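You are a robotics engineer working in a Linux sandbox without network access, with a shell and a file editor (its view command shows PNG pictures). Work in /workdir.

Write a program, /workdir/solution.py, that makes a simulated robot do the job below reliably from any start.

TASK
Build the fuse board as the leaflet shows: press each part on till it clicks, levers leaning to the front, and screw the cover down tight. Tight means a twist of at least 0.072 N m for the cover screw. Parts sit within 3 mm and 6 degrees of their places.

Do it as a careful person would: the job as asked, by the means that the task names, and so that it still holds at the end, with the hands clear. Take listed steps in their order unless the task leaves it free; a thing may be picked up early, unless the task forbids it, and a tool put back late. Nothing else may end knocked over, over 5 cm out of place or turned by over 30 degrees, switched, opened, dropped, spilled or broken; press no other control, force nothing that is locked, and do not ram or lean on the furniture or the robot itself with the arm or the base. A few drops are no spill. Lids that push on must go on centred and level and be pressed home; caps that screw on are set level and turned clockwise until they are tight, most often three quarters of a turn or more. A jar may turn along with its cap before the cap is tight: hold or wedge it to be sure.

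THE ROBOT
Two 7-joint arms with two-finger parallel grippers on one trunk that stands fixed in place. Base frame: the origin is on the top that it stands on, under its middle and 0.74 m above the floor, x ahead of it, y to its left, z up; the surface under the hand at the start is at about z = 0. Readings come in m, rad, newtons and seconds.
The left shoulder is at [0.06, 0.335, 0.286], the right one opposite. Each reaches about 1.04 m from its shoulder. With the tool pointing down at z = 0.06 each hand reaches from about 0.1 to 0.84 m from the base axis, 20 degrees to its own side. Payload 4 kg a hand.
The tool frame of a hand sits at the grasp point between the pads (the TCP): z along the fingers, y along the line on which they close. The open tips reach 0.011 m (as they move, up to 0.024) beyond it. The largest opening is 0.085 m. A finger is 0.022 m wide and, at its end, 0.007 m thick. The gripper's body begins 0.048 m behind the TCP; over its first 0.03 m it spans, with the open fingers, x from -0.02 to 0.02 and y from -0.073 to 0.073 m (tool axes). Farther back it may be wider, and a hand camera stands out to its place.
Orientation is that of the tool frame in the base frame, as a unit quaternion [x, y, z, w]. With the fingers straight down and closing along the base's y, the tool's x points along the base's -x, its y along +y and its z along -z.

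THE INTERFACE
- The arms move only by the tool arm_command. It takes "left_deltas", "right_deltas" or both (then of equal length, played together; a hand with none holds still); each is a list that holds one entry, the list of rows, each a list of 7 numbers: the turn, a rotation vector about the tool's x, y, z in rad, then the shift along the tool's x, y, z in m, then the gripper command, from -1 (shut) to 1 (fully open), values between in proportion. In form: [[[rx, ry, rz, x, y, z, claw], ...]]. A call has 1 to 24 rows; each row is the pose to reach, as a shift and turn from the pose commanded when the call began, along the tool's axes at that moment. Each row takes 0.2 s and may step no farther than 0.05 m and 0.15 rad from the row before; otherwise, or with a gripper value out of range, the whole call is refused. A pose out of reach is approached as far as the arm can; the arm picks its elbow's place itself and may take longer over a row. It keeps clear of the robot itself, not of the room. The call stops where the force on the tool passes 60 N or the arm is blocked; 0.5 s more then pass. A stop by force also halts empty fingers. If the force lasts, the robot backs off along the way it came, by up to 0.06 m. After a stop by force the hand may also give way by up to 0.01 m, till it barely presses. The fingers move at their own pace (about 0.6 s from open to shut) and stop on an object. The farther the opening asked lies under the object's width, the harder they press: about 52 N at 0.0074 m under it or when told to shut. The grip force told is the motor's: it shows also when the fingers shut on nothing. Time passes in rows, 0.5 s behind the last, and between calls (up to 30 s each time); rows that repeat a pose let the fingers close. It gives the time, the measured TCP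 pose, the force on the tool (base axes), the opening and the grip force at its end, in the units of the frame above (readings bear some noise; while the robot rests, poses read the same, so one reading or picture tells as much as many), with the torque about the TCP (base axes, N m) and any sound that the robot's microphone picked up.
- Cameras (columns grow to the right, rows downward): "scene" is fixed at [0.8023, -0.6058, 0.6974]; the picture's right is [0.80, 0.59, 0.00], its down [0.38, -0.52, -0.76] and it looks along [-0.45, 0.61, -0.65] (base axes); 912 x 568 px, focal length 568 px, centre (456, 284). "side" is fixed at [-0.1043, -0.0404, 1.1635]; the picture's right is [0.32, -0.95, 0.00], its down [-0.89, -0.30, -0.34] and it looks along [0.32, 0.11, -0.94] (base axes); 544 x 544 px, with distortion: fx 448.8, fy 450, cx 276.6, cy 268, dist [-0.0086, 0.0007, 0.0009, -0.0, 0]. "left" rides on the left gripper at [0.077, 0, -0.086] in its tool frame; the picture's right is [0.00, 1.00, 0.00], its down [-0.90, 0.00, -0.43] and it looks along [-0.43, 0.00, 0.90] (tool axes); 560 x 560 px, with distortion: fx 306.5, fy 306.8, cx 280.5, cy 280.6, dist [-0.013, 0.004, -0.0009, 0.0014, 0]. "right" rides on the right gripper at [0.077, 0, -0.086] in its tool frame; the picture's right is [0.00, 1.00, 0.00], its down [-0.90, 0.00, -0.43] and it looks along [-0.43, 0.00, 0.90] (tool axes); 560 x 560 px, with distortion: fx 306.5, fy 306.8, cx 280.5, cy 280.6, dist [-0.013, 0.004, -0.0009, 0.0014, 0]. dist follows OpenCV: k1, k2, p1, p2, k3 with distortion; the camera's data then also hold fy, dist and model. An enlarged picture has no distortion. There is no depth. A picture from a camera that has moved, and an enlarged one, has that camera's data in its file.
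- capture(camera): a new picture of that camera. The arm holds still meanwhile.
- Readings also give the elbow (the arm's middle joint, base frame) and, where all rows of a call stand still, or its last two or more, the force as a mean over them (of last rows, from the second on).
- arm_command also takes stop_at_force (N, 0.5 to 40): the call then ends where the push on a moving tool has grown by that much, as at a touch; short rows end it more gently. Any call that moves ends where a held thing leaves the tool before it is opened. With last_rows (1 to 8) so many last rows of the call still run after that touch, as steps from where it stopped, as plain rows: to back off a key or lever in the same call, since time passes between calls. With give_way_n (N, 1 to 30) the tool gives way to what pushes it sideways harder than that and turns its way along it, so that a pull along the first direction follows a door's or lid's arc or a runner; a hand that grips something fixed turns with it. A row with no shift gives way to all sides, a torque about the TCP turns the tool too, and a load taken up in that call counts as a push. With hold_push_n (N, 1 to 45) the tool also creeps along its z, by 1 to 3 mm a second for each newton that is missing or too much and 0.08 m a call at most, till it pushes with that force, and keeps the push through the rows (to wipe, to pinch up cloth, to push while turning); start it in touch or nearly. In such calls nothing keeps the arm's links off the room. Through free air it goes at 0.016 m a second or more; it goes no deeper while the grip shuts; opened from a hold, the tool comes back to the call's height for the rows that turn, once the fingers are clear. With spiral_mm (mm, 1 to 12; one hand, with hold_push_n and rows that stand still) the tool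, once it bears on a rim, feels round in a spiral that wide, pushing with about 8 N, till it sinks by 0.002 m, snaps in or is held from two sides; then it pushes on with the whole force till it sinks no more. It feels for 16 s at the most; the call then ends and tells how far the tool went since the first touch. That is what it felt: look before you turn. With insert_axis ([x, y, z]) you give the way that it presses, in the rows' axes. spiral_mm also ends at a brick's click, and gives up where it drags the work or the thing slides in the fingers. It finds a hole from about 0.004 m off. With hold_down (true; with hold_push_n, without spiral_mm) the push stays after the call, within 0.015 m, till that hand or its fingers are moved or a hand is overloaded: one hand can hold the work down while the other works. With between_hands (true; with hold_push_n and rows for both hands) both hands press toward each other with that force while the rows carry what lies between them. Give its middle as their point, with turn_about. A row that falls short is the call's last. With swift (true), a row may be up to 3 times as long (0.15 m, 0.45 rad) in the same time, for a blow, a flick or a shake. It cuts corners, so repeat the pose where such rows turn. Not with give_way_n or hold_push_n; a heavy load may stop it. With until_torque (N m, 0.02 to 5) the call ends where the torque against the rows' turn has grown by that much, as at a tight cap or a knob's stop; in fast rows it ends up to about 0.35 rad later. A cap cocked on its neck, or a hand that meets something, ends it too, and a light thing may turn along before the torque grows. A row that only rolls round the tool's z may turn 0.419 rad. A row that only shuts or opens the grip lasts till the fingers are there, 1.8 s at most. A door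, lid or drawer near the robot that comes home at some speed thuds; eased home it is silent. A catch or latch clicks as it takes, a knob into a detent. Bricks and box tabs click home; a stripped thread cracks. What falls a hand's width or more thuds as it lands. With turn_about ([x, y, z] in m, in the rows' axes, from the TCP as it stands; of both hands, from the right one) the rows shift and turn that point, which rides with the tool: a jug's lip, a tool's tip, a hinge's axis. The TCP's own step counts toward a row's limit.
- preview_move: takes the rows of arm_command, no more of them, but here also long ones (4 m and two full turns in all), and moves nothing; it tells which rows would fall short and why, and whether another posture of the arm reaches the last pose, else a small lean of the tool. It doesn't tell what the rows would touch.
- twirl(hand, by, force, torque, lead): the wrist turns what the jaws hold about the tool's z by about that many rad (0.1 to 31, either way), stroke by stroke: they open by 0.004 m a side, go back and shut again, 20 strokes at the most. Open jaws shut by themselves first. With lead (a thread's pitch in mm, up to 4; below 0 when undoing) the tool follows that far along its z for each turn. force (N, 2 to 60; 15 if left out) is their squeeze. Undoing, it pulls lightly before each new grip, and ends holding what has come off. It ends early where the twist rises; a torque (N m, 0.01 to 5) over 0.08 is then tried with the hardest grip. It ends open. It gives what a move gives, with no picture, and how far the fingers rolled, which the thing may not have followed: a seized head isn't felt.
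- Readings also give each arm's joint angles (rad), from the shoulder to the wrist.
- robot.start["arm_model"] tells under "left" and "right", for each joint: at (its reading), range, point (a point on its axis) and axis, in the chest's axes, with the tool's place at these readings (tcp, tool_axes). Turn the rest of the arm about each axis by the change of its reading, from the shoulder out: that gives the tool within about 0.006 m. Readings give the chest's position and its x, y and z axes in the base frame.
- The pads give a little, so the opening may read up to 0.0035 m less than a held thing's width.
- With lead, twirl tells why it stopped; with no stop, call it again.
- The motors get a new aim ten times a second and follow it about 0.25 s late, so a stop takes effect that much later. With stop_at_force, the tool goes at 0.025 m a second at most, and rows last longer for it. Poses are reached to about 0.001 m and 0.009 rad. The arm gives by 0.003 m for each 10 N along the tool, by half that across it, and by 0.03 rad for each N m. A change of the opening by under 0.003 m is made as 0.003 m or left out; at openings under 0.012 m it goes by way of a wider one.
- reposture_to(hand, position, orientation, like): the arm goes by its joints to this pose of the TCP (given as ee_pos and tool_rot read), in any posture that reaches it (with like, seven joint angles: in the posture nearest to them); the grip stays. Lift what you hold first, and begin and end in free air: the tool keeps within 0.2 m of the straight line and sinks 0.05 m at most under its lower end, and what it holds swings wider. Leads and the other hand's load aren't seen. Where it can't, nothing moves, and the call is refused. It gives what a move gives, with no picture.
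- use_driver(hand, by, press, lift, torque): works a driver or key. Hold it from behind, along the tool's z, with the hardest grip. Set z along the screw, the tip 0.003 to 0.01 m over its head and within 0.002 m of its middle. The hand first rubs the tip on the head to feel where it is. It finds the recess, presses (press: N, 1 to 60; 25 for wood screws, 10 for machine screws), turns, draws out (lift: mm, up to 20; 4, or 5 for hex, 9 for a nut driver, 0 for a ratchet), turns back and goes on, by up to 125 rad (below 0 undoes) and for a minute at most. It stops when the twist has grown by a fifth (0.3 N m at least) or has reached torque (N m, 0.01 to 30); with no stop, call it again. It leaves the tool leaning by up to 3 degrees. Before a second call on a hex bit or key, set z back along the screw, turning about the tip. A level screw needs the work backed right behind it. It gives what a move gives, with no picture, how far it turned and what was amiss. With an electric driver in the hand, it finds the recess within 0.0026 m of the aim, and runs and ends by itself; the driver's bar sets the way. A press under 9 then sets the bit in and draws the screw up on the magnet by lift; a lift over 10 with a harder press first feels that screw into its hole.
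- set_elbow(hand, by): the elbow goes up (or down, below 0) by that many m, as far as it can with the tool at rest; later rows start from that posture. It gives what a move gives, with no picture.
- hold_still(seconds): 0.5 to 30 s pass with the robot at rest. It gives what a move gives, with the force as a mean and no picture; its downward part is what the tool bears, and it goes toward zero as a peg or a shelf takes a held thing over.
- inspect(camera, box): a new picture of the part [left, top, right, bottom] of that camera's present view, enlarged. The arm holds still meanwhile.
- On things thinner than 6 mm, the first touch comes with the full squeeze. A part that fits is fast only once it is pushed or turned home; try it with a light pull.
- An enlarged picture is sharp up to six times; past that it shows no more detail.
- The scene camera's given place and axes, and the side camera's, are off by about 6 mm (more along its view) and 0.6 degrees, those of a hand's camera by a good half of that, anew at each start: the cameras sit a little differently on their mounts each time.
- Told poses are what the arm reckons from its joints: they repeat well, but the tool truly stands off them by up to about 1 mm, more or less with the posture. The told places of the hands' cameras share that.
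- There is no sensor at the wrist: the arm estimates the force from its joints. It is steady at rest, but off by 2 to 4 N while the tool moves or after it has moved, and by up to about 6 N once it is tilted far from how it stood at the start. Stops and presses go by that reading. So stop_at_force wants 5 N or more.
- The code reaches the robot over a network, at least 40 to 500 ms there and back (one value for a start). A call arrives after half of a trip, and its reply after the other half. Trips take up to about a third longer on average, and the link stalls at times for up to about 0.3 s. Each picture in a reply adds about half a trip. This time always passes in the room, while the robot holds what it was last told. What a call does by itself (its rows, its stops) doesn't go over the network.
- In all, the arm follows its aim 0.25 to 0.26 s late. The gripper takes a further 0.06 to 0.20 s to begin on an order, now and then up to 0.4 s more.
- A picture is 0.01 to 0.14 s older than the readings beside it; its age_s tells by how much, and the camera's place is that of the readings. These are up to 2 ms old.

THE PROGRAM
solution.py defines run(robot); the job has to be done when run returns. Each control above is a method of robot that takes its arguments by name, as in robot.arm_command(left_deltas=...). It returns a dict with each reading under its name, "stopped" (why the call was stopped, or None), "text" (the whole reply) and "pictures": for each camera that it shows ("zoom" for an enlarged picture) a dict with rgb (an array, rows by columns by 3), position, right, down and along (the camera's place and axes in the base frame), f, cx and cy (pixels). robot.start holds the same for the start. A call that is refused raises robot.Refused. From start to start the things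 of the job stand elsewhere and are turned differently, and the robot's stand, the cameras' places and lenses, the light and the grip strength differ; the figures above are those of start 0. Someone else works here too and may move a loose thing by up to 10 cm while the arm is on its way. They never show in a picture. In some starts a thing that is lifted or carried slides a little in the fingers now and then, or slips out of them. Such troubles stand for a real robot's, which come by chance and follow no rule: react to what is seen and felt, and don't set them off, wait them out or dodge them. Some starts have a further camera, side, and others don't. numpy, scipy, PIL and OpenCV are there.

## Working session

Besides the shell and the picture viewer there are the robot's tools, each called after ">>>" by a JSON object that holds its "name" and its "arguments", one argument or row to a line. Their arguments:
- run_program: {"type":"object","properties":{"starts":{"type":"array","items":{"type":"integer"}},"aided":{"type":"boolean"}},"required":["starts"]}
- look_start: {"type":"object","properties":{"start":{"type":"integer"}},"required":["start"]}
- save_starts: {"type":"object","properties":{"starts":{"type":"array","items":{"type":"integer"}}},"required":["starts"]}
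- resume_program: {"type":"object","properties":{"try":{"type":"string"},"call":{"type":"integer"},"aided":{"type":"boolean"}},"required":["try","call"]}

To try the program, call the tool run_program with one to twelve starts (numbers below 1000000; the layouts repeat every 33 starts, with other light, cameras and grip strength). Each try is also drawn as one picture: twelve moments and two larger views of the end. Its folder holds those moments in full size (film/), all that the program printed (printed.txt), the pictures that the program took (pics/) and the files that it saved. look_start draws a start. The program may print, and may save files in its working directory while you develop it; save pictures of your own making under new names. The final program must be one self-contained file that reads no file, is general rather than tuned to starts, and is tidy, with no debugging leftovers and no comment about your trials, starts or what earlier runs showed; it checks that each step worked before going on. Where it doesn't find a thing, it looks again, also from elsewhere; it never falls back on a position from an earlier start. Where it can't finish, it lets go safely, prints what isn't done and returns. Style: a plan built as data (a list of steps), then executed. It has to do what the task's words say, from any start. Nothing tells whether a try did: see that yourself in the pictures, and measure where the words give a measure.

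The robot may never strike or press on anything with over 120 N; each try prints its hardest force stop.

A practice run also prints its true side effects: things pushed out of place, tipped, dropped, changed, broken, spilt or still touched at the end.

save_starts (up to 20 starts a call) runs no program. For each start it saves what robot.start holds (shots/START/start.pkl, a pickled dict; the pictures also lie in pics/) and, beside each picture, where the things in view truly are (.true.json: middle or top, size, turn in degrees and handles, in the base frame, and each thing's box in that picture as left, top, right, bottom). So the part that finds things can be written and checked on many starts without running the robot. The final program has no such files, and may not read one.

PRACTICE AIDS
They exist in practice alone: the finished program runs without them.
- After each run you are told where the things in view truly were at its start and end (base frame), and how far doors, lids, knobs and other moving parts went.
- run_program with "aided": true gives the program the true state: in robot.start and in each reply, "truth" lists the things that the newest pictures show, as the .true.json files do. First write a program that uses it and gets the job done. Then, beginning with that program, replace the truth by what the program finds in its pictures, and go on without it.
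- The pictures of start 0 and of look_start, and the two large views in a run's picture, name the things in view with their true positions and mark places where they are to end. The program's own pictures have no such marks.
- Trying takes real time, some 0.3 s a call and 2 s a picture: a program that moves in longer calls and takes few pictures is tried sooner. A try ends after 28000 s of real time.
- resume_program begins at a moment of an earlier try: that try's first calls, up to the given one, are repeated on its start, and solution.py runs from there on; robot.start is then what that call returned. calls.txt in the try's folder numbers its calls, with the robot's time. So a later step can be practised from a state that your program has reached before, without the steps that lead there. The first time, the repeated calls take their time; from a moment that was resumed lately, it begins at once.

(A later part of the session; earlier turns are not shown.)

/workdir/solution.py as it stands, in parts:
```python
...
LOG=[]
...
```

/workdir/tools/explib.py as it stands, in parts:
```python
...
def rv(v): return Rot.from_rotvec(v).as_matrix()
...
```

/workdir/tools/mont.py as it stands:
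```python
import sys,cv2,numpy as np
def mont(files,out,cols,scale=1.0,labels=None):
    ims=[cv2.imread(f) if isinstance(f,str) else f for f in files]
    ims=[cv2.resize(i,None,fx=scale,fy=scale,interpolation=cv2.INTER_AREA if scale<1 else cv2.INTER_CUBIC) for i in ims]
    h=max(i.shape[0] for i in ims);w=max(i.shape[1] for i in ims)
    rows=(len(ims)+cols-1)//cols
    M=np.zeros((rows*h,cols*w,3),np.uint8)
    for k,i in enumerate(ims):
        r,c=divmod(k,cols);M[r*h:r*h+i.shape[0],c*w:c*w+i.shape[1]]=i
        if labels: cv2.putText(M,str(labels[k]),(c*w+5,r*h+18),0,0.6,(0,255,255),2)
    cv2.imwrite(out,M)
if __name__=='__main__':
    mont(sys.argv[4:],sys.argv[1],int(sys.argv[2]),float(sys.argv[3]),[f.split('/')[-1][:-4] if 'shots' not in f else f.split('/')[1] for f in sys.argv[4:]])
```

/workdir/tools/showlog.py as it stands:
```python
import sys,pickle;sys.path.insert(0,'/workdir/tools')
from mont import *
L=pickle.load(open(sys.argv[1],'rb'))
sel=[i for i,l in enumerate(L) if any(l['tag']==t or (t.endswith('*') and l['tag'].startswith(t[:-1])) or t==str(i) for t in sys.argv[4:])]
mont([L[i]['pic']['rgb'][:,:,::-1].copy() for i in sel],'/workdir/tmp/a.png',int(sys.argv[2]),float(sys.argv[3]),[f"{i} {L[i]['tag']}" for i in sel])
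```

View /workdir/tmp/b.png

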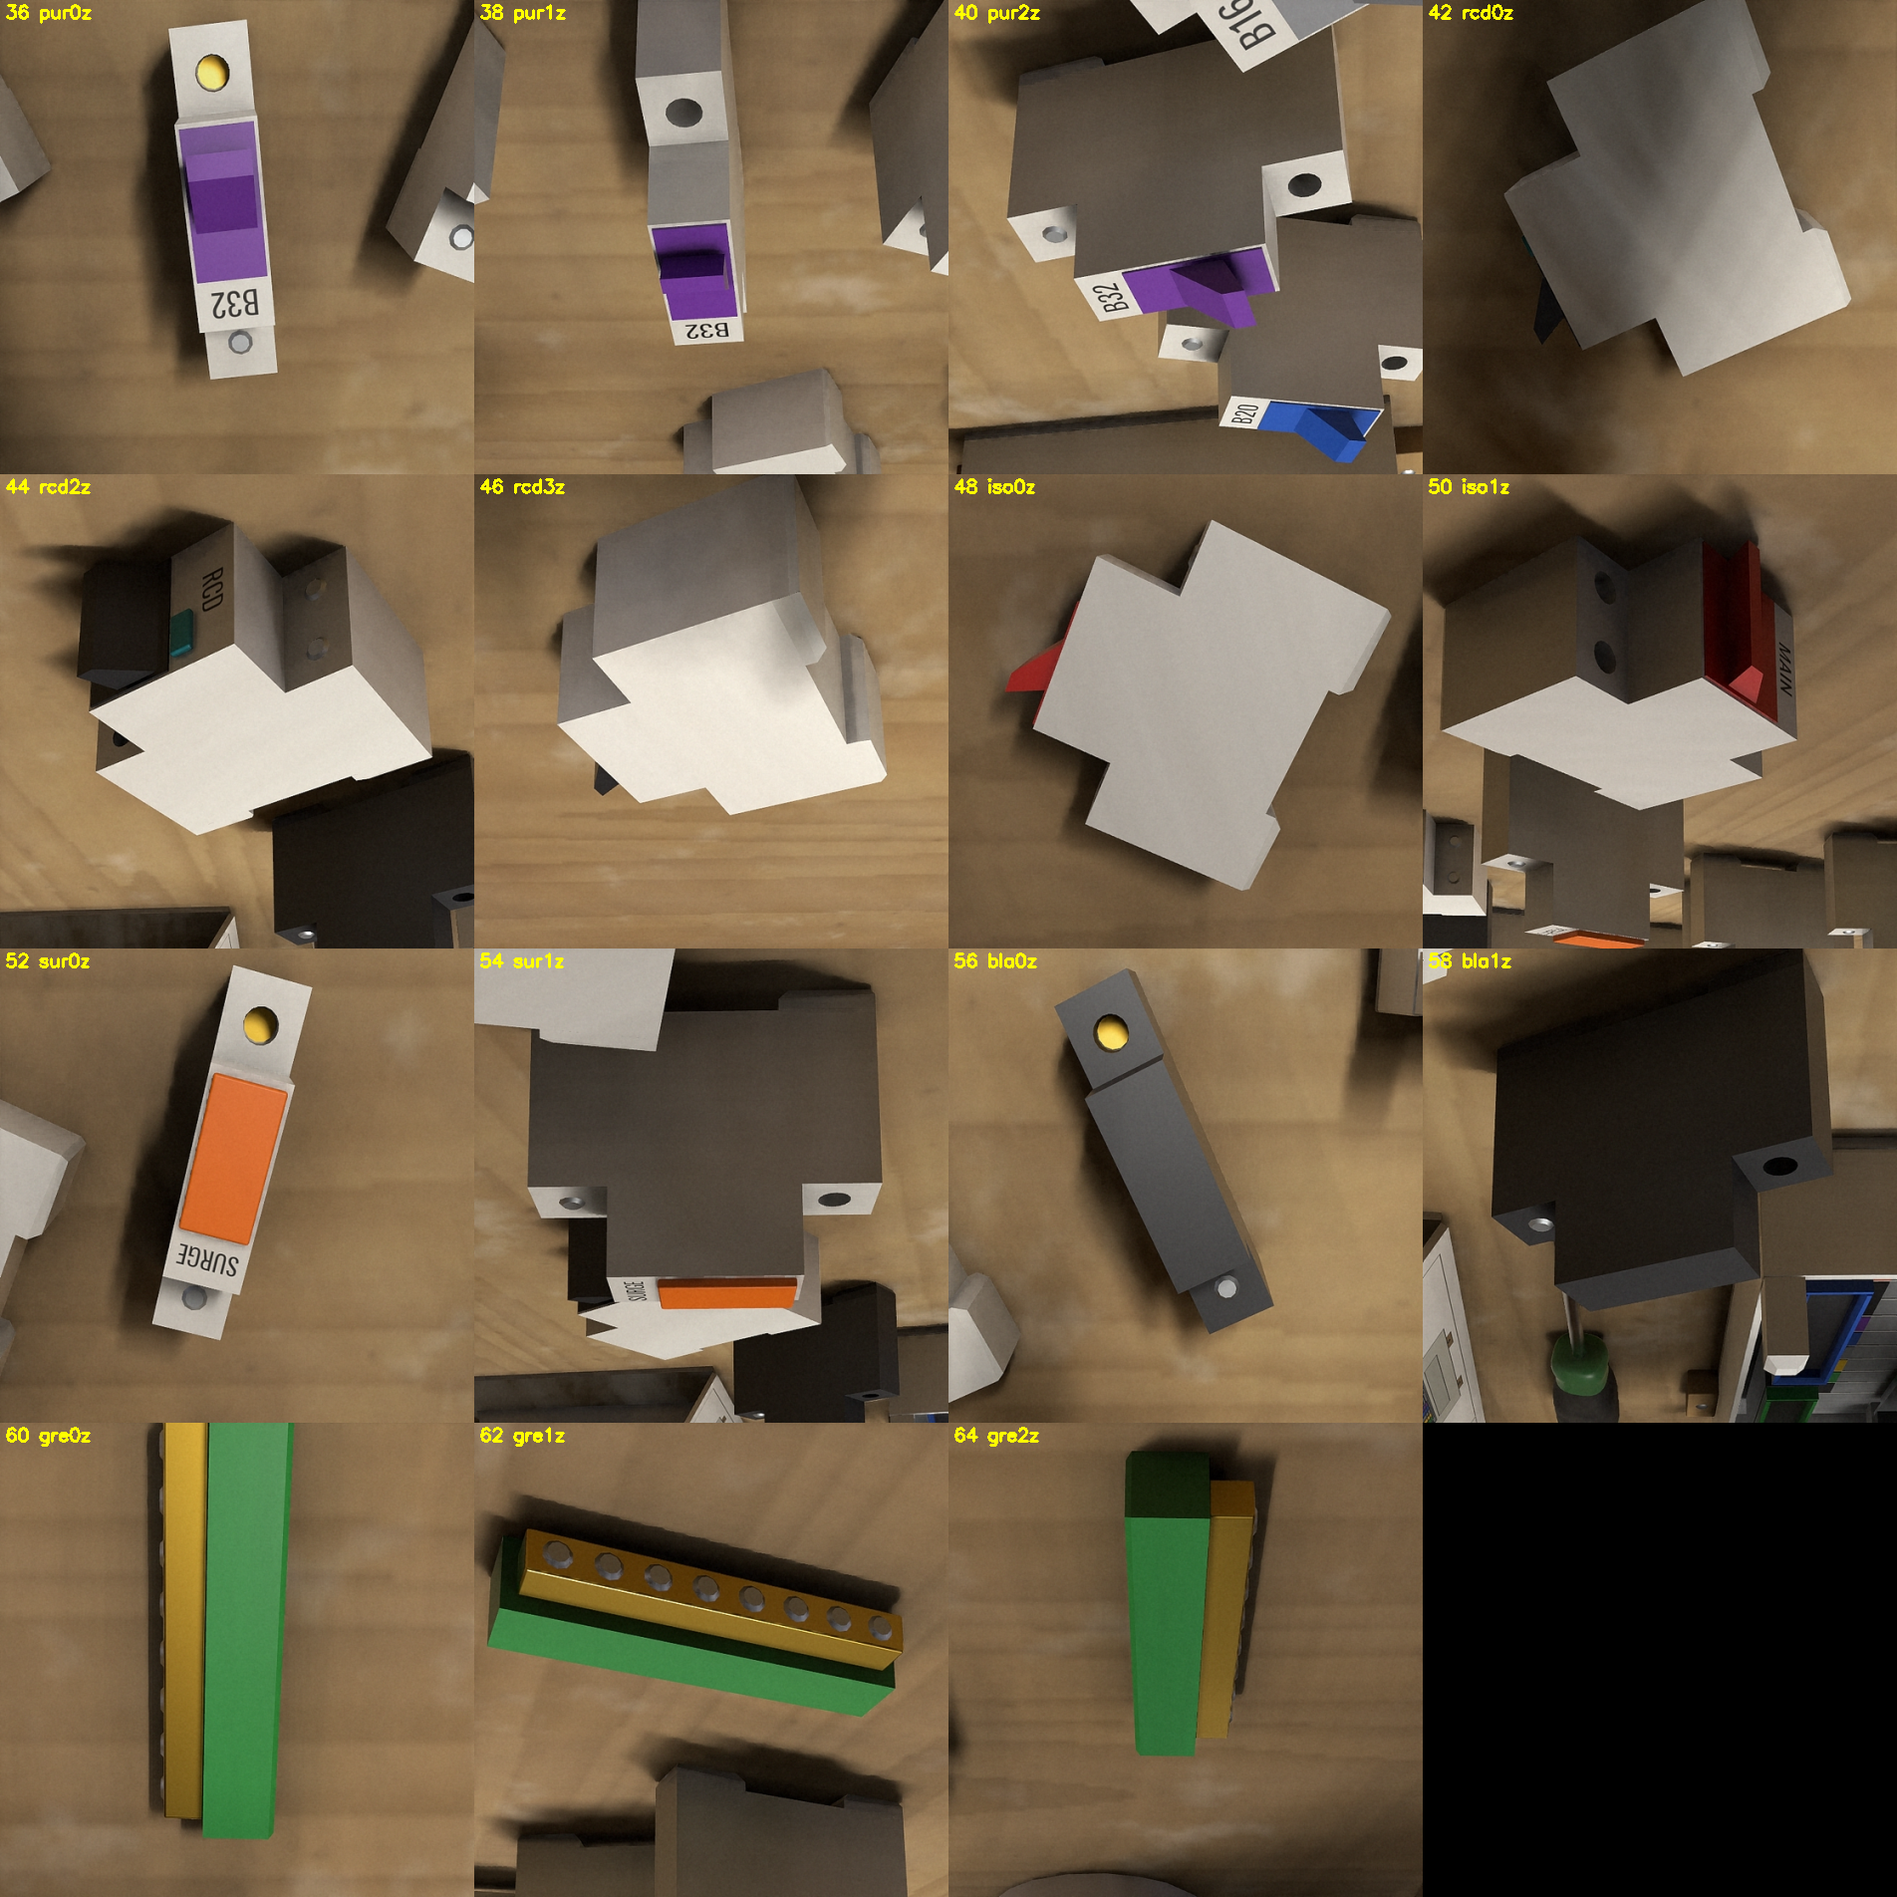

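View /workdir/tmp/a.png

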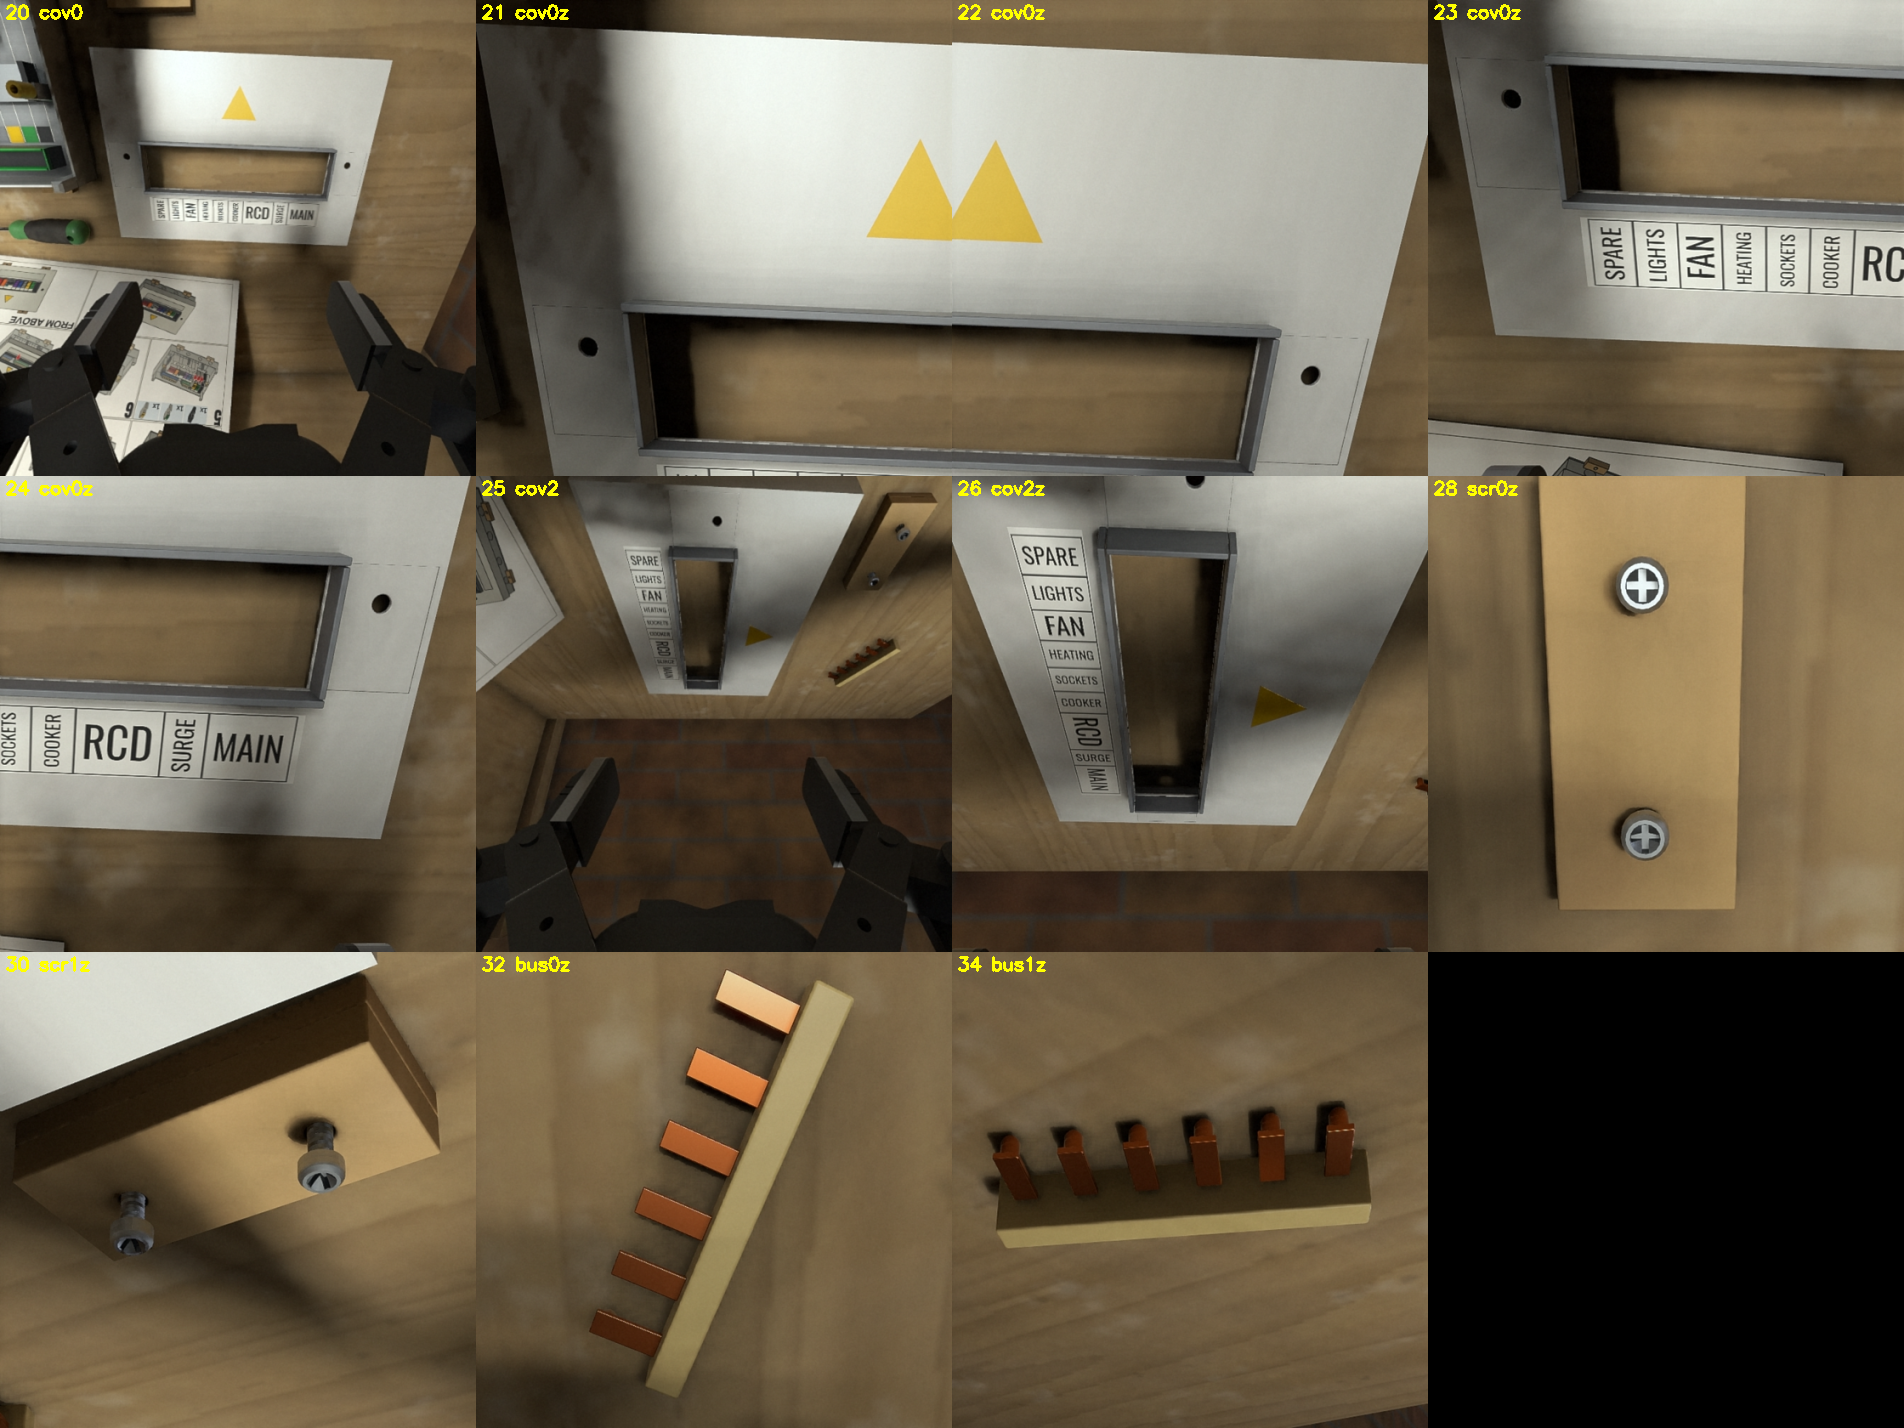

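```bash
cd /workdir; python3 - <<'E'
import sys;sys.path.insert(0,'tools')
from explib import *
for s in range(0,40,2):
    st=pickle.load(open(f'shots/{s}/start.pkl','rb'))
    out=[]
    for side in ('left','right'):
        p=st['pictures'][side];R=Rot.from_quat(st[side+'_tool_rot']).as_matrix()
        out.append(f"{R.T@(p['position']-st[side+'_ee_pos'])} {R.T@p['along']} f{p['f']} {p['rgb'].shape[:2]} ee{st[side+'_ee_pos']}")
    print(s,out[0],'|',out[1][-26:],st['left_joint angles'][:3],st['right_joint angles'][:3],list(st['pictures']),st['arm_model']['left']['point'][0])
E
python3 -c "
import os
os.environ['MUJOCO_GL']='osmesa'
import mujoco;print(mujoco.__version__)" 2>&1 | tail -1
```

```text
0 [ 0.0767  0.0007 -0.0856] [-0.4299 -0.0004  0.9029] f306.5 (560, 560) ee[0.4309, 0.1596, 0.349] | e[0.4074, -0.2133, 0.3695] [-0.059, 0.295, -0.674] [-0.607, 0.346, -1.297] ['scene', 'right', 'left', 'side'] [0.06, 0.33, -0.1283]
2 [ 0.0765 -0.0012 -0.0853] [-0.4296  0.0001  0.9031] f306.5 (560, 560) ee[0.456, -0.0626, 0.3762] | e[0.4256, -0.6425, 0.3313] [0.805, 0.634, 0.066] [-0.485, 0.417, 0.363] ['scene', 'right', 'left', 'side'] [0.06, 0.33, -0.1283]
4 [ 0.0774 -0.0001 -0.0854] [-0.4315  0.0009  0.9022] f306.5 (560, 560) ee[0.4684, 0.2758, 0.2819] | ee[0.441, -0.1297, 0.2991] [-0.391, 0.358, -0.724] [0.005, 0.384, -0.689] ['scene', 'right', 'left', 'side'] [0.06, 0.33, -0.1283]
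6 [ 0.0772 -0.0009 -0.0856] [-0.4291  0.001   0.9032] f306.5 (560, 560) ee[0.4588, 0.0305, 0.3764] | e[0.4247, -0.3397, 0.2926] [0.6, 0.459, -0.075] [2.091, -0.749, 1.361] ['scene', 'right', 'left', 'side'] [0.06, 0.33, -0.1283]
8 [ 0.077  -0.0007 -0.0857] [-0.4298 -0.001   0.9029] f306.5 (560, 560) ee[0.5379, 0.0812, 0.2995] | e[0.4483, -0.3891, 0.3375] [0.213, 0.623, -0.538] [0.794, 0.398, 1.381] ['scene', 'right', 'left', 'side'] [0.06, 0.33, -0.1283]
10 [ 0.0766  0.0005 -0.0853] [-0.4305  0.0003  0.9025] f306.5 (560, 560) ee[0.5012, 0.2102, 0.2725] | e[0.4396, -0.1356, 0.3331] [-0.302, 0.539, -0.923] [-0.028, 0.36, -0.724] ['scene', 'right', 'left', 'side'] [0.06, 0.33, -0.1283]
12 [ 0.0764  0.0006 -0.0852] [-0.4297  0.001   0.903 ] f306.5 (560, 560) ee[0.4202, 0.1876, 0.3392] | e[0.4424, -0.1274, 0.2768] [0.026, 0.211, -0.436] [0.051, 0.393, -0.627] ['scene', 'right', 'left', 'side'] [0.06, 0.33, -0.1283]
14 [ 0.0763 -0.0012 -0.0851] [-0.4301  0.0013  0.9028] f306.5 (560, 560) ee[0.4257, 0.1742, 0.338] | e[0.4259, -0.1727, 0.3082] [-0.016, 0.251, -0.543] [-0.187, 0.318, -0.798] ['scene', 'right', 'left', 'side'] [0.06, 0.33, -0.1283]
16 [ 0.0761  0.0005 -0.0852] [-0.4296 -0.0001  0.9031] f306.5 (560, 560) ee[0.4286, 0.1666, 0.3254] | e[0.4255, -0.1734, 0.3226] [-0.279, 0.372, -0.991] [-0.126, 0.286, -0.702] ['scene', 'right', 'left', 'side'] [0.06, 0.33, -0.1283]
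18 [ 0.0769 -0.0011 -0.0848] [-0.4296  0.0001  0.903 ] f306.5 (560, 560) ee[0.4831, 0.4213, 0.3468] | e[0.3738, -0.0388, 0.3089] [0.169, 0.305, 0.545] [0.66, 0.298, -0.115] ['scene', 'right', 'left', 'side'] [0.06, 0.33, -0.1283]
20 [ 0.0775 -0.0002 -0.085 ] [-0.4301 -0.0004  0.9028] f306.5 (560, 560) ee[0.5368, 0.0867, 0.2751] | ee[0.448, -0.3072, 0.3213] [0.185, 0.628, -0.552] [-0.836, 0.618, -1.534] ['scene', 'right', 'left', 'side'] [0.06, 0.33, -0.1283]
22 [ 0.0779 -0.0006 -0.0848] [-0.4289  0.0001  0.9033] f306.5 (560, 560) ee[0.3662, 0.0852, 0.3604] | e[0.5125, -0.3305, 0.2784] [0.454, 0.201, -0.272] [0.709, 0.546, 1.164] ['scene', 'right', 'left', 'side'] [0.06, 0.33, -0.1283]
24 [ 0.0777 -0.0004 -0.0851] [-0.4306  0.0001  0.9026] f306.5 (560, 560) ee[0.5077, 0.368, 0.3347] | e[0.4411, -0.1288, 0.3255] [0.515, 0.419, 0.937] [-0.002, 0.375, -0.714] ['scene', 'right', 'left', 'side'] [0.06, 0.33, -0.1283]
26 [ 0.0771 -0.0011 -0.0849] [-0.4301  0.0011  0.9027] f306.5 (560, 560) ee[0.4768, 0.2608, 0.29] | e[0.3559, -0.1242, 0.3699] [-0.403, 0.403, -0.822] [0.187, 0.138, -0.487] ['scene', 'right', 'left', 'side'] [0.06, 0.33, -0.1283]
28 [ 0.0782 -0.0001 -0.0849] [-0.4312  0.0011  0.9022] f306.5 (560, 560) ee[0.4597, 0.289, 0.2713] | e[0.4469, -0.1094, 0.3159] [2.337, -0.86, 1.41] [0.131, 0.387, -0.574] ['scene', 'right', 'left', 'side'] [0.06, 0.33, -0.1283]
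30 [ 0.0769  0.0011 -0.085 ] [-0.4306  0.001   0.9026] f306.5 (560, 560) ee[0.4452, 0.4421, 0.3205] | e[0.3761, -0.0161, 0.2925] [0.103, 0.234, 0.501] [0.74, 0.346, -0.054] ['scene', 'right', 'left', 'side'] [0.06, 0.33, -0.1283]
32 [ 0.0774 -0.0005 -0.0852] [-0.4305 -0.0014  0.9026] f306.5 (560, 560) ee[0.4578, -0.0395, 0.3769] | e[0.4031, -0.5232, 0.3537] [0.648, 0.6, -0.241] [-0.009, 0.211, 0.648] ['scene', 'right', 'left', 'side'] [0.06, 0.33, -0.1283]
34 [ 0.0779 -0.0006 -0.0854] [-0.4306  0.0007  0.9025] f306.5 (560, 560) ee[0.5118, 0.1827, 0.269] | e[0.4896, -0.2363, 0.3213] [-0.192, 0.565, -0.855] [-0.476, 0.553, -1.176] ['scene', 'right', 'left', 'side'] [0.06, 0.33, -0.1283]
36 [ 0.0756 -0.0003 -0.0851] [-0.4292 -0.0005  0.9033] f306.5 (560, 560) ee[0.409, 0.2106, 0.2783] | e[0.4436, -0.1212, 0.3268] [-0.262, 0.251, -0.738] [0.059, 0.374, -0.648] ['scene', 'right', 'left', 'side'] [0.06, 0.33, -0.1283]
38 [ 0.0776  0.0001 -0.0853] [-0.431   0.0007  0.9024] f306.5 (560, 560) ee[0.4434, 0.1224, 0.269] | ee[0.3787, -0.2605, 0.339] [0.122, 0.389, -0.532] [2.126, -0.539, 1.307] ['scene', 'right', 'left', 'side'] [0.06, 0.33, -0.1283]
AttributeError: 'NoneType' object has no attribute 'glGetError'
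```

```bash
cd /workdir; cat > tools/sfm.py <<'E'
import sys;sys.path.insert(0,'/workdir/tools')
from explib import *
import cv2
from scipy.optimize import least_squares
def norm(pic,uv):
    K=np.array([[pic['f'],0,pic['cx']],[0,pic.get('fy',pic['f']),pic['cy']],[0,0,1]])
    x=cv2.undistortPoints(np.asarray(uv,float).reshape(-1,1,2),K,np.array(pic.get('dist',np.zeros(5)),float)).reshape(-1,2)
    return np.c_[x,np.ones(len(x))]
def axes(pic):
    U,_,V=np.linalg.svd(np.c_[pic['right'],pic['down'],pic['along']]);return U@V
def pose(pic,x):
    R=axes(pic);return pic['position']+R@x[:3],R@rv(x[3:6])
def calib(L,side,off=0.5):
    E=[l for l in L if l['side']==side]
    sift=cv2.SIFT_create(1500,contrastThreshold=0.015)
    F=[]
    for l in E:
        g=cv2.cvtColor(l['pic']['rgb'],cv2.COLOR_RGB2GRAY);m=np.full(g.shape,255,np.uint8)
        if l['box'] is None: m[320:]=0
        k,d=sift.detectAndCompute(g,m)
        F.append((norm(l['pic'],np.array([q.pt for q in k])+off) if k else None,d))
    M=[];bf=cv2.BFMatcher()
    for i in range(len(E)):
        for j in range(i):
            if np.linalg.norm(E[i]['pic']['position']-E[j]['pic']['position'])<0.03 or F[i][0] is None or F[j][0] is None or len(F[j][0])<3: continue
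            m=[a for a,b in bf.knnMatch(F[i][1],F[j][1],k=2) if a.distance<0.7*b.distance]
            if len(m)<5: continue
            M.append((i,j,F[i][0][[a.queryIdx for a in m]],F[j][0][[a.trainIdx for a in m]]))
    def res(x,M):
        out=[]
        for i,j,a,b in M:
            p,R=pose(E[i]['pic'],x);q,S=pose(E[j]['pic'],x)
            n=np.cross(a@R.T,b@S.T);n/=np.linalg.norm(n,axis=1)[:,None]
            out.append(n@(p-q)*1000)
        return out
    x=np.zeros(6)
    for gate in (15,5,2):
        r=res(x,M);M=[(i,j,a[abs(e)<gate],b[abs(e)<gate]) for (i,j,a,b),e in zip(M,r) if (abs(e)<gate).sum()>=4]
        x=least_squares(lambda x:np.concatenate(res(x,M)),x,loss='cauchy',f_scale=gate/6,x_scale=0.001).x
    r=np.concatenate(res(x,M))
    print(side,len(M),len(r),'x',x*1000,'rms',r.std(),'med',np.median(abs(r)))
    return x
if __name__=='__main__':
    L=pickle.load(open(sys.argv[1],'rb'))
    for off in (0,0.5):
        X={s:calib(L,s,off) for s in ('left','right')}
    pickle.dump(X,open('/workdir/tmp/cal.pkl','wb'))
E
time python3 tools/sfm.py runs/005_start0/log.pkl
```

```text
left 65 494 x [ 1.7858 -0.4078  2.4713 -1.1273  3.3177  3.6485] rms 0.929056035934692 med 0.42659851691114636
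right 32 255 x [ 0.8971  2.863   6.4136 -7.8274  1.0678  5.0915] rms 0.7108877091291995 med 0.3630227534838498
left 65 494 x [1.9977 0.1959 2.4274 1.4903 2.1392 3.042 ] rms 0.9087015180897458 med 0.48482507970867517
right 32 253 x [ 0.8985  2.9369  6.2288 -6.8598 -0.1468  4.6536] rms 0.6973155776746307 med 0.35768291036452593
real	0m13.398s
user	0m16.864s
sys	0m1.016s
```

```bash
cd /workdir; mkdir -p src
cat > src/a_geometry.py <<'E'
import itertools
import math
from dataclasses import dataclass

import cv2
import numpy as np
from scipy.spatial import ConvexHull
from scipy.spatial.transform import Rotation

MM = 0.001
DEG = math.pi / 180
X, Y, Z = np.eye(3)


# ---------------------------------------------------------------- poses (4 x 4 matrices)

def unit(v):
    v = np.asarray(v, float)
    return v / (np.linalg.norm(v, axis=-1, keepdims=True) + 1e-12)


def pose(position=(0, 0, 0), rotation=None):
    T = np.eye(4)
    T[:3, 3] = position
    if rotation is not None:
        T[:3, :3] = rotation
    return T


def shift(x=0.0, y=0.0, z=0.0):
    return pose((x, y, z))


def turn(rotvec):
    return pose(rotation=cv2.Rodrigues(np.asarray(rotvec, float))[0])


def inv(T):
    return pose(-T[:3, :3].T @ T[:3, 3], T[:3, :3].T)


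def apply(T, points):
    return np.asarray(points) @ T[:3, :3].T + T[:3, 3]


def rotvec(T):
    return Rotation.from_matrix(T[:3, :3]).as_rotvec()


def nudge(T, step):
    """T shifted by step[:3] and turned by step[3:], along its own axes."""
    return T @ pose(step[:3]) @ turn(step[3:])


def gap(A, B):
    """The distance and the angle between two poses."""
    D = inv(A) @ B
    return np.linalg.norm(D[:3, 3]), np.linalg.norm(rotvec(D))


def between(A, B, share):
    return pose(A[:3, 3] + share * (B[:3, 3] - A[:3, 3]), (A @ turn(share * rotvec(inv(A) @ B)))[:3, :3])


def yaw_of(T):
    return math.atan2(T[1, 0], T[0, 0])


def grid(*axes):
    return np.stack(np.meshgrid(*axes, indexing="ij"), -1).reshape(-1, len(axes))


# ---------------------------------------------------------------- shapes made of convex solids

def block(colour, xs, ys, zs):
    return colour, grid(xs, ys, zs) * MM


def hull(colour, *solids):
    return colour, np.vstack([points for _, points in solids])


def prism(colour, xs, profile):
    return colour, np.array([(x, y, z) for x in xs for y, z in profile]) * MM


def rod(colour, x, y, radius, zs, sides=16):
    angles = np.arange(sides) * 2 * math.pi / sides
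    return colour, np.array([(x + radius * math.cos(a), y + radius * math.sin(a), z) for z in zs for a in angles]) * MM


def both(half, middle=0.0):
    return middle - half, middle + half


class Shape:
    """A rigid thing as coloured convex solids: it can be hit with rays and sampled along its edges."""

    def __init__(self, solids):
        self.solids = solids
        self.vertices = np.vstack([points for _, points in solids])
        planes, owners, edges, base = [], [], [], 0
        for index, (_, points) in enumerate(solids):
            shell = ConvexHull(points)
            _, first, face = np.unique(np.round(shell.equations, 5) + 0.0, axis=0, return_index=True, return_inverse=True)
            planes.append(shell.equations[first])
            owners += [index] * len(first)
            for a, (corners, neighbours) in enumerate(zip(shell.simplices, shell.neighbors)):
                edges += [np.delete(corners, k) + base for k, b in enumerate(neighbours) if face[a] < face[b]]
            base += len(points)
        self.planes, self.edges = np.vstack(planes), np.array(edges)
        self.owner = np.array(owners)
        self.starts = np.searchsorted(self.owner, np.arange(len(solids)))
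        self.colours = np.array([solids[i][0] for i in owners] + ["none"])
        self.low, self.high = self.vertices.min(0), self.vertices.max(0)
        self.middle = (self.low + self.high) / 2
        self.radius = np.linalg.norm(self.vertices - self.middle, axis=1).max()

    def cast(self, eye, targets):
        """First hits of the rays from eye through targets: depth (1 at the target) and face (-1 for a miss)."""
        rate = ((targets - eye) @ self.planes[:, :3].T).astype(np.float32)
        rate[np.abs(rate) < 1e-9] = 1e-9
        t = -(self.planes[:, :3] @ eye + self.planes[:, 3]).astype(np.float32) / rate
        entries = np.where(rate < 0, t, -np.inf)
        enter = np.maximum.reduceat(entries, self.starts, axis=1)
        leave = np.minimum.reduceat(np.where(rate > 0, t, np.inf), self.starts, axis=1)
        enter[(enter > leave) | (enter < 0)] = np.inf
        solid, depth = enter.argmin(1), enter.min(1)
        face = np.where(self.owner == solid[:, None], entries, -np.inf).argmax(1)
        return depth, np.where(np.isfinite(depth), face, -1)

    def edge_samples(self, spacing):
        """Points along all edges: the edge's index and the share of its length."""
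        ends = self.vertices[self.edges]
        length = np.linalg.norm(ends[:, 1] - ends[:, 0], axis=1)
        count = np.where(length < 0.8 * MM, 0, np.ceil(length / spacing)).astype(int)
        edge = np.repeat(np.arange(len(count)), count)
        return edge, (np.arange(len(edge)) - np.repeat(np.cumsum(count) - count, count) + 0.5) / count[edge]

    def outline(self, eye, spacing, others=()):
        """The edge points that show from eye, their directions, and the faces seen to either side of them."""
        edge, share = self.edge_samples(spacing)
        a, b = self.vertices[self.edges[edge]].transpose(1, 0, 2)
        points, along = a + share[:, None] * (b - a), unit(b - a)
        reach = np.linalg.norm(points - eye, axis=1)
        aside = unit(np.cross(points - eye, along)) * 0.1 * MM
        (near, one), (far, two) = self.cast(eye, points + aside), self.cast(eye, points - aside)
        first = np.minimum(near, far)
        seen = np.isfinite(first) & ((1 - first) * reach < 1.0 * MM) & ((first - 1) * reach < 1.0 * MM)
        bend = np.einsum("ij,ij->i", self.planes[one, :3], self.planes[two, :3])
        step = np.abs(np.minimum(near, 9) - np.minimum(far, 9)) * reach > 3 * MM
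        seen &= step | (bend < 0.8) | (self.colours[one] != self.colours[two])
        for shape, T in others:
            if seen.any():
                seen[seen] = shape.cast(apply(T, eye), apply(T, points[seen]))[0] > 1 - 1.5 * MM / reach[seen]
        return points[seen], along[seen], one[seen], two[seen], edge[seen], share[seen]
E
cat > tools/meas.py <<'E'
import sys;sys.path[:0]=['/workdir/tools','/workdir/src']
from a_geometry import *
import pickle
from mont import mont
np.set_printoptions(precision=3,suppress=True,linewidth=170)
OFF=0.0
class Cam:
    def __init__(s,l):
        pic=l['pic'];s.l=l;s.pic=pic;U,_,V=np.linalg.svd(np.c_[pic['right'],pic['down'],pic['along']]);s.T0=pose(pic['position'],U@V)
        s.img=np.log(cv2.GaussianBlur(pic['rgb'].astype('f4'),(0,0),0.8)+12);s.side=l['side']
    def T(s,x): return nudge(s.T0,x)
    def proj(s,P,x):
        c=apply(inv(s.T(x)),P);a,b=c[:,0]/c[:,2],c[:,1]/c[:,2];p=s.pic
        if 'dist' in p:
            k1,k2,p1,p2,_=p['dist'];r=a*a+b*b;k=1+k1*r+k2*r*r
            a,b=a*k+2*p1*a*b+p2*(r+2*a*a),b*k+p1*(r+2*b*b)+2*p2*a*b
        return np.c_[p['cx']-OFF+p['f']*a,p['cy']-OFF+p.get('fy',p['f'])*b]
    def ray(s,uv,x):
        p=s.pic;T=s.T(x);return T[:3,3],unit(T[:3,:3]@[(uv[0]+OFF-p['cx'])/p['f'],(uv[1]+OFF-p['cy'])/p.get('fy',p['f']),1])
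def draw(c,x,shapes,scale=1):
    im=cv2.resize(c.pic['rgb'][:,:,::-1].copy(),None,fx=scale,fy=scale,interpolation=cv2.INTER_CUBIC)
    for S,T in shapes:
        P=S.outline(apply(inv(T),c.T(x)[:3,3]),0.001)[0]
        for u,v in (c.proj(apply(T,P),x)+0.5)*scale-0.5:
            if abs(u)<3000 and abs(v)<3000: cv2.circle(im,(int(u*16),int(v*16)),10,(255,0,255),-1,cv2.LINE_AA,4)
    return im
def search(c,uv,n,R):
    k=np.arange(-R-1,R+1.01,0.5);t=np.c_[-n[:,1],n[:,0]]
    prof=0
    for d in (-1.5,0,1.5):
        q=(uv[:,None]+k[None,:,None]*n[:,None]+d*t[:,None]).astype('f4')
        prof=prof+cv2.remap(c.img,q[...,0],q[...,1],cv2.INTER_LINEAR,borderMode=cv2.BORDER_REPLICATE)/3
    g=np.linalg.norm(prof[:,2:]-prof[:,:-2],axis=2);k=k[1:-1]
    pk=(g[:,1:-1]>g[:,2:])&(g[:,1:-1]>=g[:,:-2])&(g[:,1:-1]>0.025)
    sc=np.where(pk,np.minimum(g[:,1:-1],0.15)*np.exp(-0.5*(k[1:-1]/(R/2))**2),0);j=sc.argmax(1)+1;i=np.arange(len(j))
    a,b,d=g[i,j-1],g[i,j],g[i,j+1]
    return k[j]+0.25*(a-d)/(a-2*b+d-1e-9),sc.max(1)>0
def fitall(P,build,cams,free,radii,prior={},verbose=True):
    """P dict of params; build(P)->{name:(solids,T,[cam idx])}, cal in P as l0..l5,r0..r5 (mm, mrad)"""
    cal=lambda P,c:np.array([P[c.side[0]+str(i)] for i in range(6)])*0.001+np.array([P.get(f"v{c.l['tag'].rstrip('z')}_{i}",0) for i in range(6)])*0.001
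    P0=dict(P)
    for Rmm in radii:
        B=build(P);obs=[]
        for name,(sol,T,idx) in B.items():
            S=Shape(sol)
            for i in idx:
                c=cams[i];x=cal(P,c);eye=c.T(x)[:3,3]
                p,al,_,_,e,sh=S.outline(apply(inv(T),eye),0.002)
                W=apply(T,p);uv=c.proj(W,x);t=unit(c.proj(apply(T,p+al*1e-4),x)-uv);n=np.c_[-t[:,1],t[:,0]]
                ok=(uv>4).all(1)&(uv<555).all(1)
                if c.l['box'] is None: ok&=uv[:,1]<320
                if not ok.any(): continue
                mmpx=np.linalg.norm(W[ok]-eye,axis=1).mean()/c.pic['f']*1000
                d,f=search(c,uv[ok],n[ok],max(2,round(Rmm/mmpx)))
                obs.append((name,c,S.edges[e[ok][f]],sh[ok][f],(uv[ok]+d[:,None]*n[ok])[f],n[ok][f],mmpx))
        def res(P):
            B=build(P);V={k:apply(T,np.vstack([p for _,p in sol])) for k,(sol,T,_) in B.items()}
            return np.concatenate([((c.proj(V[nm][e[:,0]]*(1-s[:,None])+V[nm][e[:,1]]*s[:,None],cal(P,c))-uv)*n).sum(1)*m for nm,c,e,s,uv,n,m in obs])
        r=res(P);J=np.stack([(res({**P,k:P[k]+0.01})-r)/0.01 for k in free],1)
        dx=np.zeros(len(free));pw=np.array([1/prior.get(k,5.0) for k in free])
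        for it in range(6):
            w=1/(1+((r+J@dx)/(Rmm/4))**2)/0.5**2
            H=J.T@(J*w[:,None])+np.diag(pw**2)
            dx=-np.linalg.solve(H,J.T@(w*r)+pw**2*np.array([P[k]-P0[k] for k in free]))
        for k,d in zip(free,dx): P[k]+=d
        if verbose: print(Rmm,len(r),'med',np.median(abs(r+J@dx)).round(3))
    sd=np.sqrt(np.diag(np.linalg.inv(H)))
    print(' '.join(f'{k}={P[k]:.2f}'+(f'(±{s:.1f})' if s>0.3 else '') for k,s in zip(free,sd) if k[0]!='v' or '_' not in k))
    return P,cal
def tri(rays):
    A=sum(np.eye(3)-np.outer(d,d) for p,d in rays);b=sum((np.eye(3)-np.outer(d,d))@p for p,d in rays)
    P=np.linalg.solve(A,b);return P*1000,np.array([np.linalg.norm(np.cross(P-p,d)) for p,d in rays])*1000
L=pickle.load(open('/workdir/runs/005_start0/log.pkl','rb'));cams=[Cam(l) for l in L]
E
python3 - <<'E'
import sys;sys.path[:0]=['/workdir/tools']
from meas import *
x=np.array([1.7858,-0.4078,2.4713,-1.1273,3.3177,3.6485])*0.001
def M(i,u,v,c,r): return cams[i].ray(((u-476*c)/0.85,(v-476*r)/0.85),x)
def onz(r,z): p,d=r;return (p+d*(z*0.001-p[2])/d[2])*1000
print('brass L',tri([M(2,883,348,1,0),M(7,780,713,1,1),M(14,1785,1330,3,2)]))
print('brass R',tri([M(11,157,1026,0,2),M(6,296,858,0,1)]))
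print('green tray outer corner front-left',tri([M(4,1738,231,3,0),M(9,1655,672,3,1),M(14,1674,1246,3,2)]))
print('green tray outer corner back-right',tri([M(4,1490,292,3,0),M(9,1679,887,3,1),M(14,1593,1098,3,2)]))
print('green tray base front-left',tri([M(4,1722,211,3,0),M(9,1649,596,3,1)]))
print('blue tray front right',tri([M(3,1058,229,2,0),M(13,1176,1052,2,2)]))
print('post L top front-left',tri([M(2,722,95,1,0),M(7,581,803,1,1),M(12,330,1375,0,2)]))
print('post R top front-left',tri([M(1,373,95,0,0),M(6,121,703,0,1),M(12,848,1084,1,2)]))
print('rail front left',tri([M(2,763,245,1,0),M(7,710,672,1,1),M(12,697,1206,1,2)]))
print('patch red far corner',tri([M(3,1100,199,2,0),M(13,1202,1029,2,2),M(6,391,723,0,1)]))
print('patch black far',tri([M(4,1703,203,3,0),M(9,1632,622,3,1),M(14,1684,1189,3,2)]))
print('pillar BL top',tri([M(4,1835,357,3,0),M(9,1835,674,3,1),M(14,1606,1337,3,2)]))
print('wall back',onz(M(4,1600,340,3,0),45),onz(M(4,1600,340,3,0),50),'wall left',onz(M(2,930,200,1,0),45),onz(M(7,700,574,1,1),45),onz(M(14,1700,1301,3,2),45),onz(M(7,700,574,1,1),50),onz(M(14,1700,1301,3,2),50))
print('line ends',onz(M(1,115,55,0,0),3),onz(M(2,777,57,1,0),3),'patch near',onz(M(3,1095,158,2,0),3),onz(M(4,1707,160,3,0),3))
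print('stop L top',tri([M(2,797,244,1,0),M(7,694,657,1,1),M(12,699,1239,1,2)]))
E
```

```text
brass L (array([315.364, 309.46 ,  71.721]), array([0.731, 0.557, 0.807]))
brass R (array([314.368,  62.173,  70.215]), array([0.542, 0.542]))
green tray outer corner front-left (array([369.089, 290.759,  34.155]), array([0.79 , 0.394, 0.829]))
green tray outer corner back-right (array([392.681, 196.768,  34.245]), array([0.784, 0.441, 0.653]))
green tray base front-left (array([368.88 , 293.129,   5.759]), array([0.038, 0.038]))
blue tray front right (array([367.973,  81.158,  32.507]), array([0.322, 0.322]))
post L top front-left (array([253.267, 271.596,  90.516]), array([21.875, 20.63 , 22.905]))
post R top front-left (array([246.528, 177.757,  49.282]), array([1.05 , 1.077, 1.363]))
rail front left (array([288.646, 281.876,  19.603]), array([3.371, 1.995, 2.544]))
patch red far corner (array([364.819,  87.364,   1.766]), array([0.694, 0.341, 0.492]))
patch black far (array([365.732, 284.308,   3.531]), array([1.218, 0.788, 0.94 ]))
pillar BL top (array([403.436, 318.479,  70.266]), array([1.401, 0.805, 1.202]))
wall back [408.822 240.049  45.   ] [406.425 239.247  50.   ] wall left [274.494 328.357  45.   ] [296.762 324.767  45.   ] [358.802 322.83   45.   ] [297.751 327.917  50.   ] [358.102 315.275  50.   ]
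line ends [229.473  88.951   3.   ] [230.431 287.031   3.   ] patch near [347.223  88.96    3.   ] [348.58  285.216   3.   ]
stop L top (array([287.457, 292.689,  29.509]), array([1.093, 0.656, 0.897]))
```

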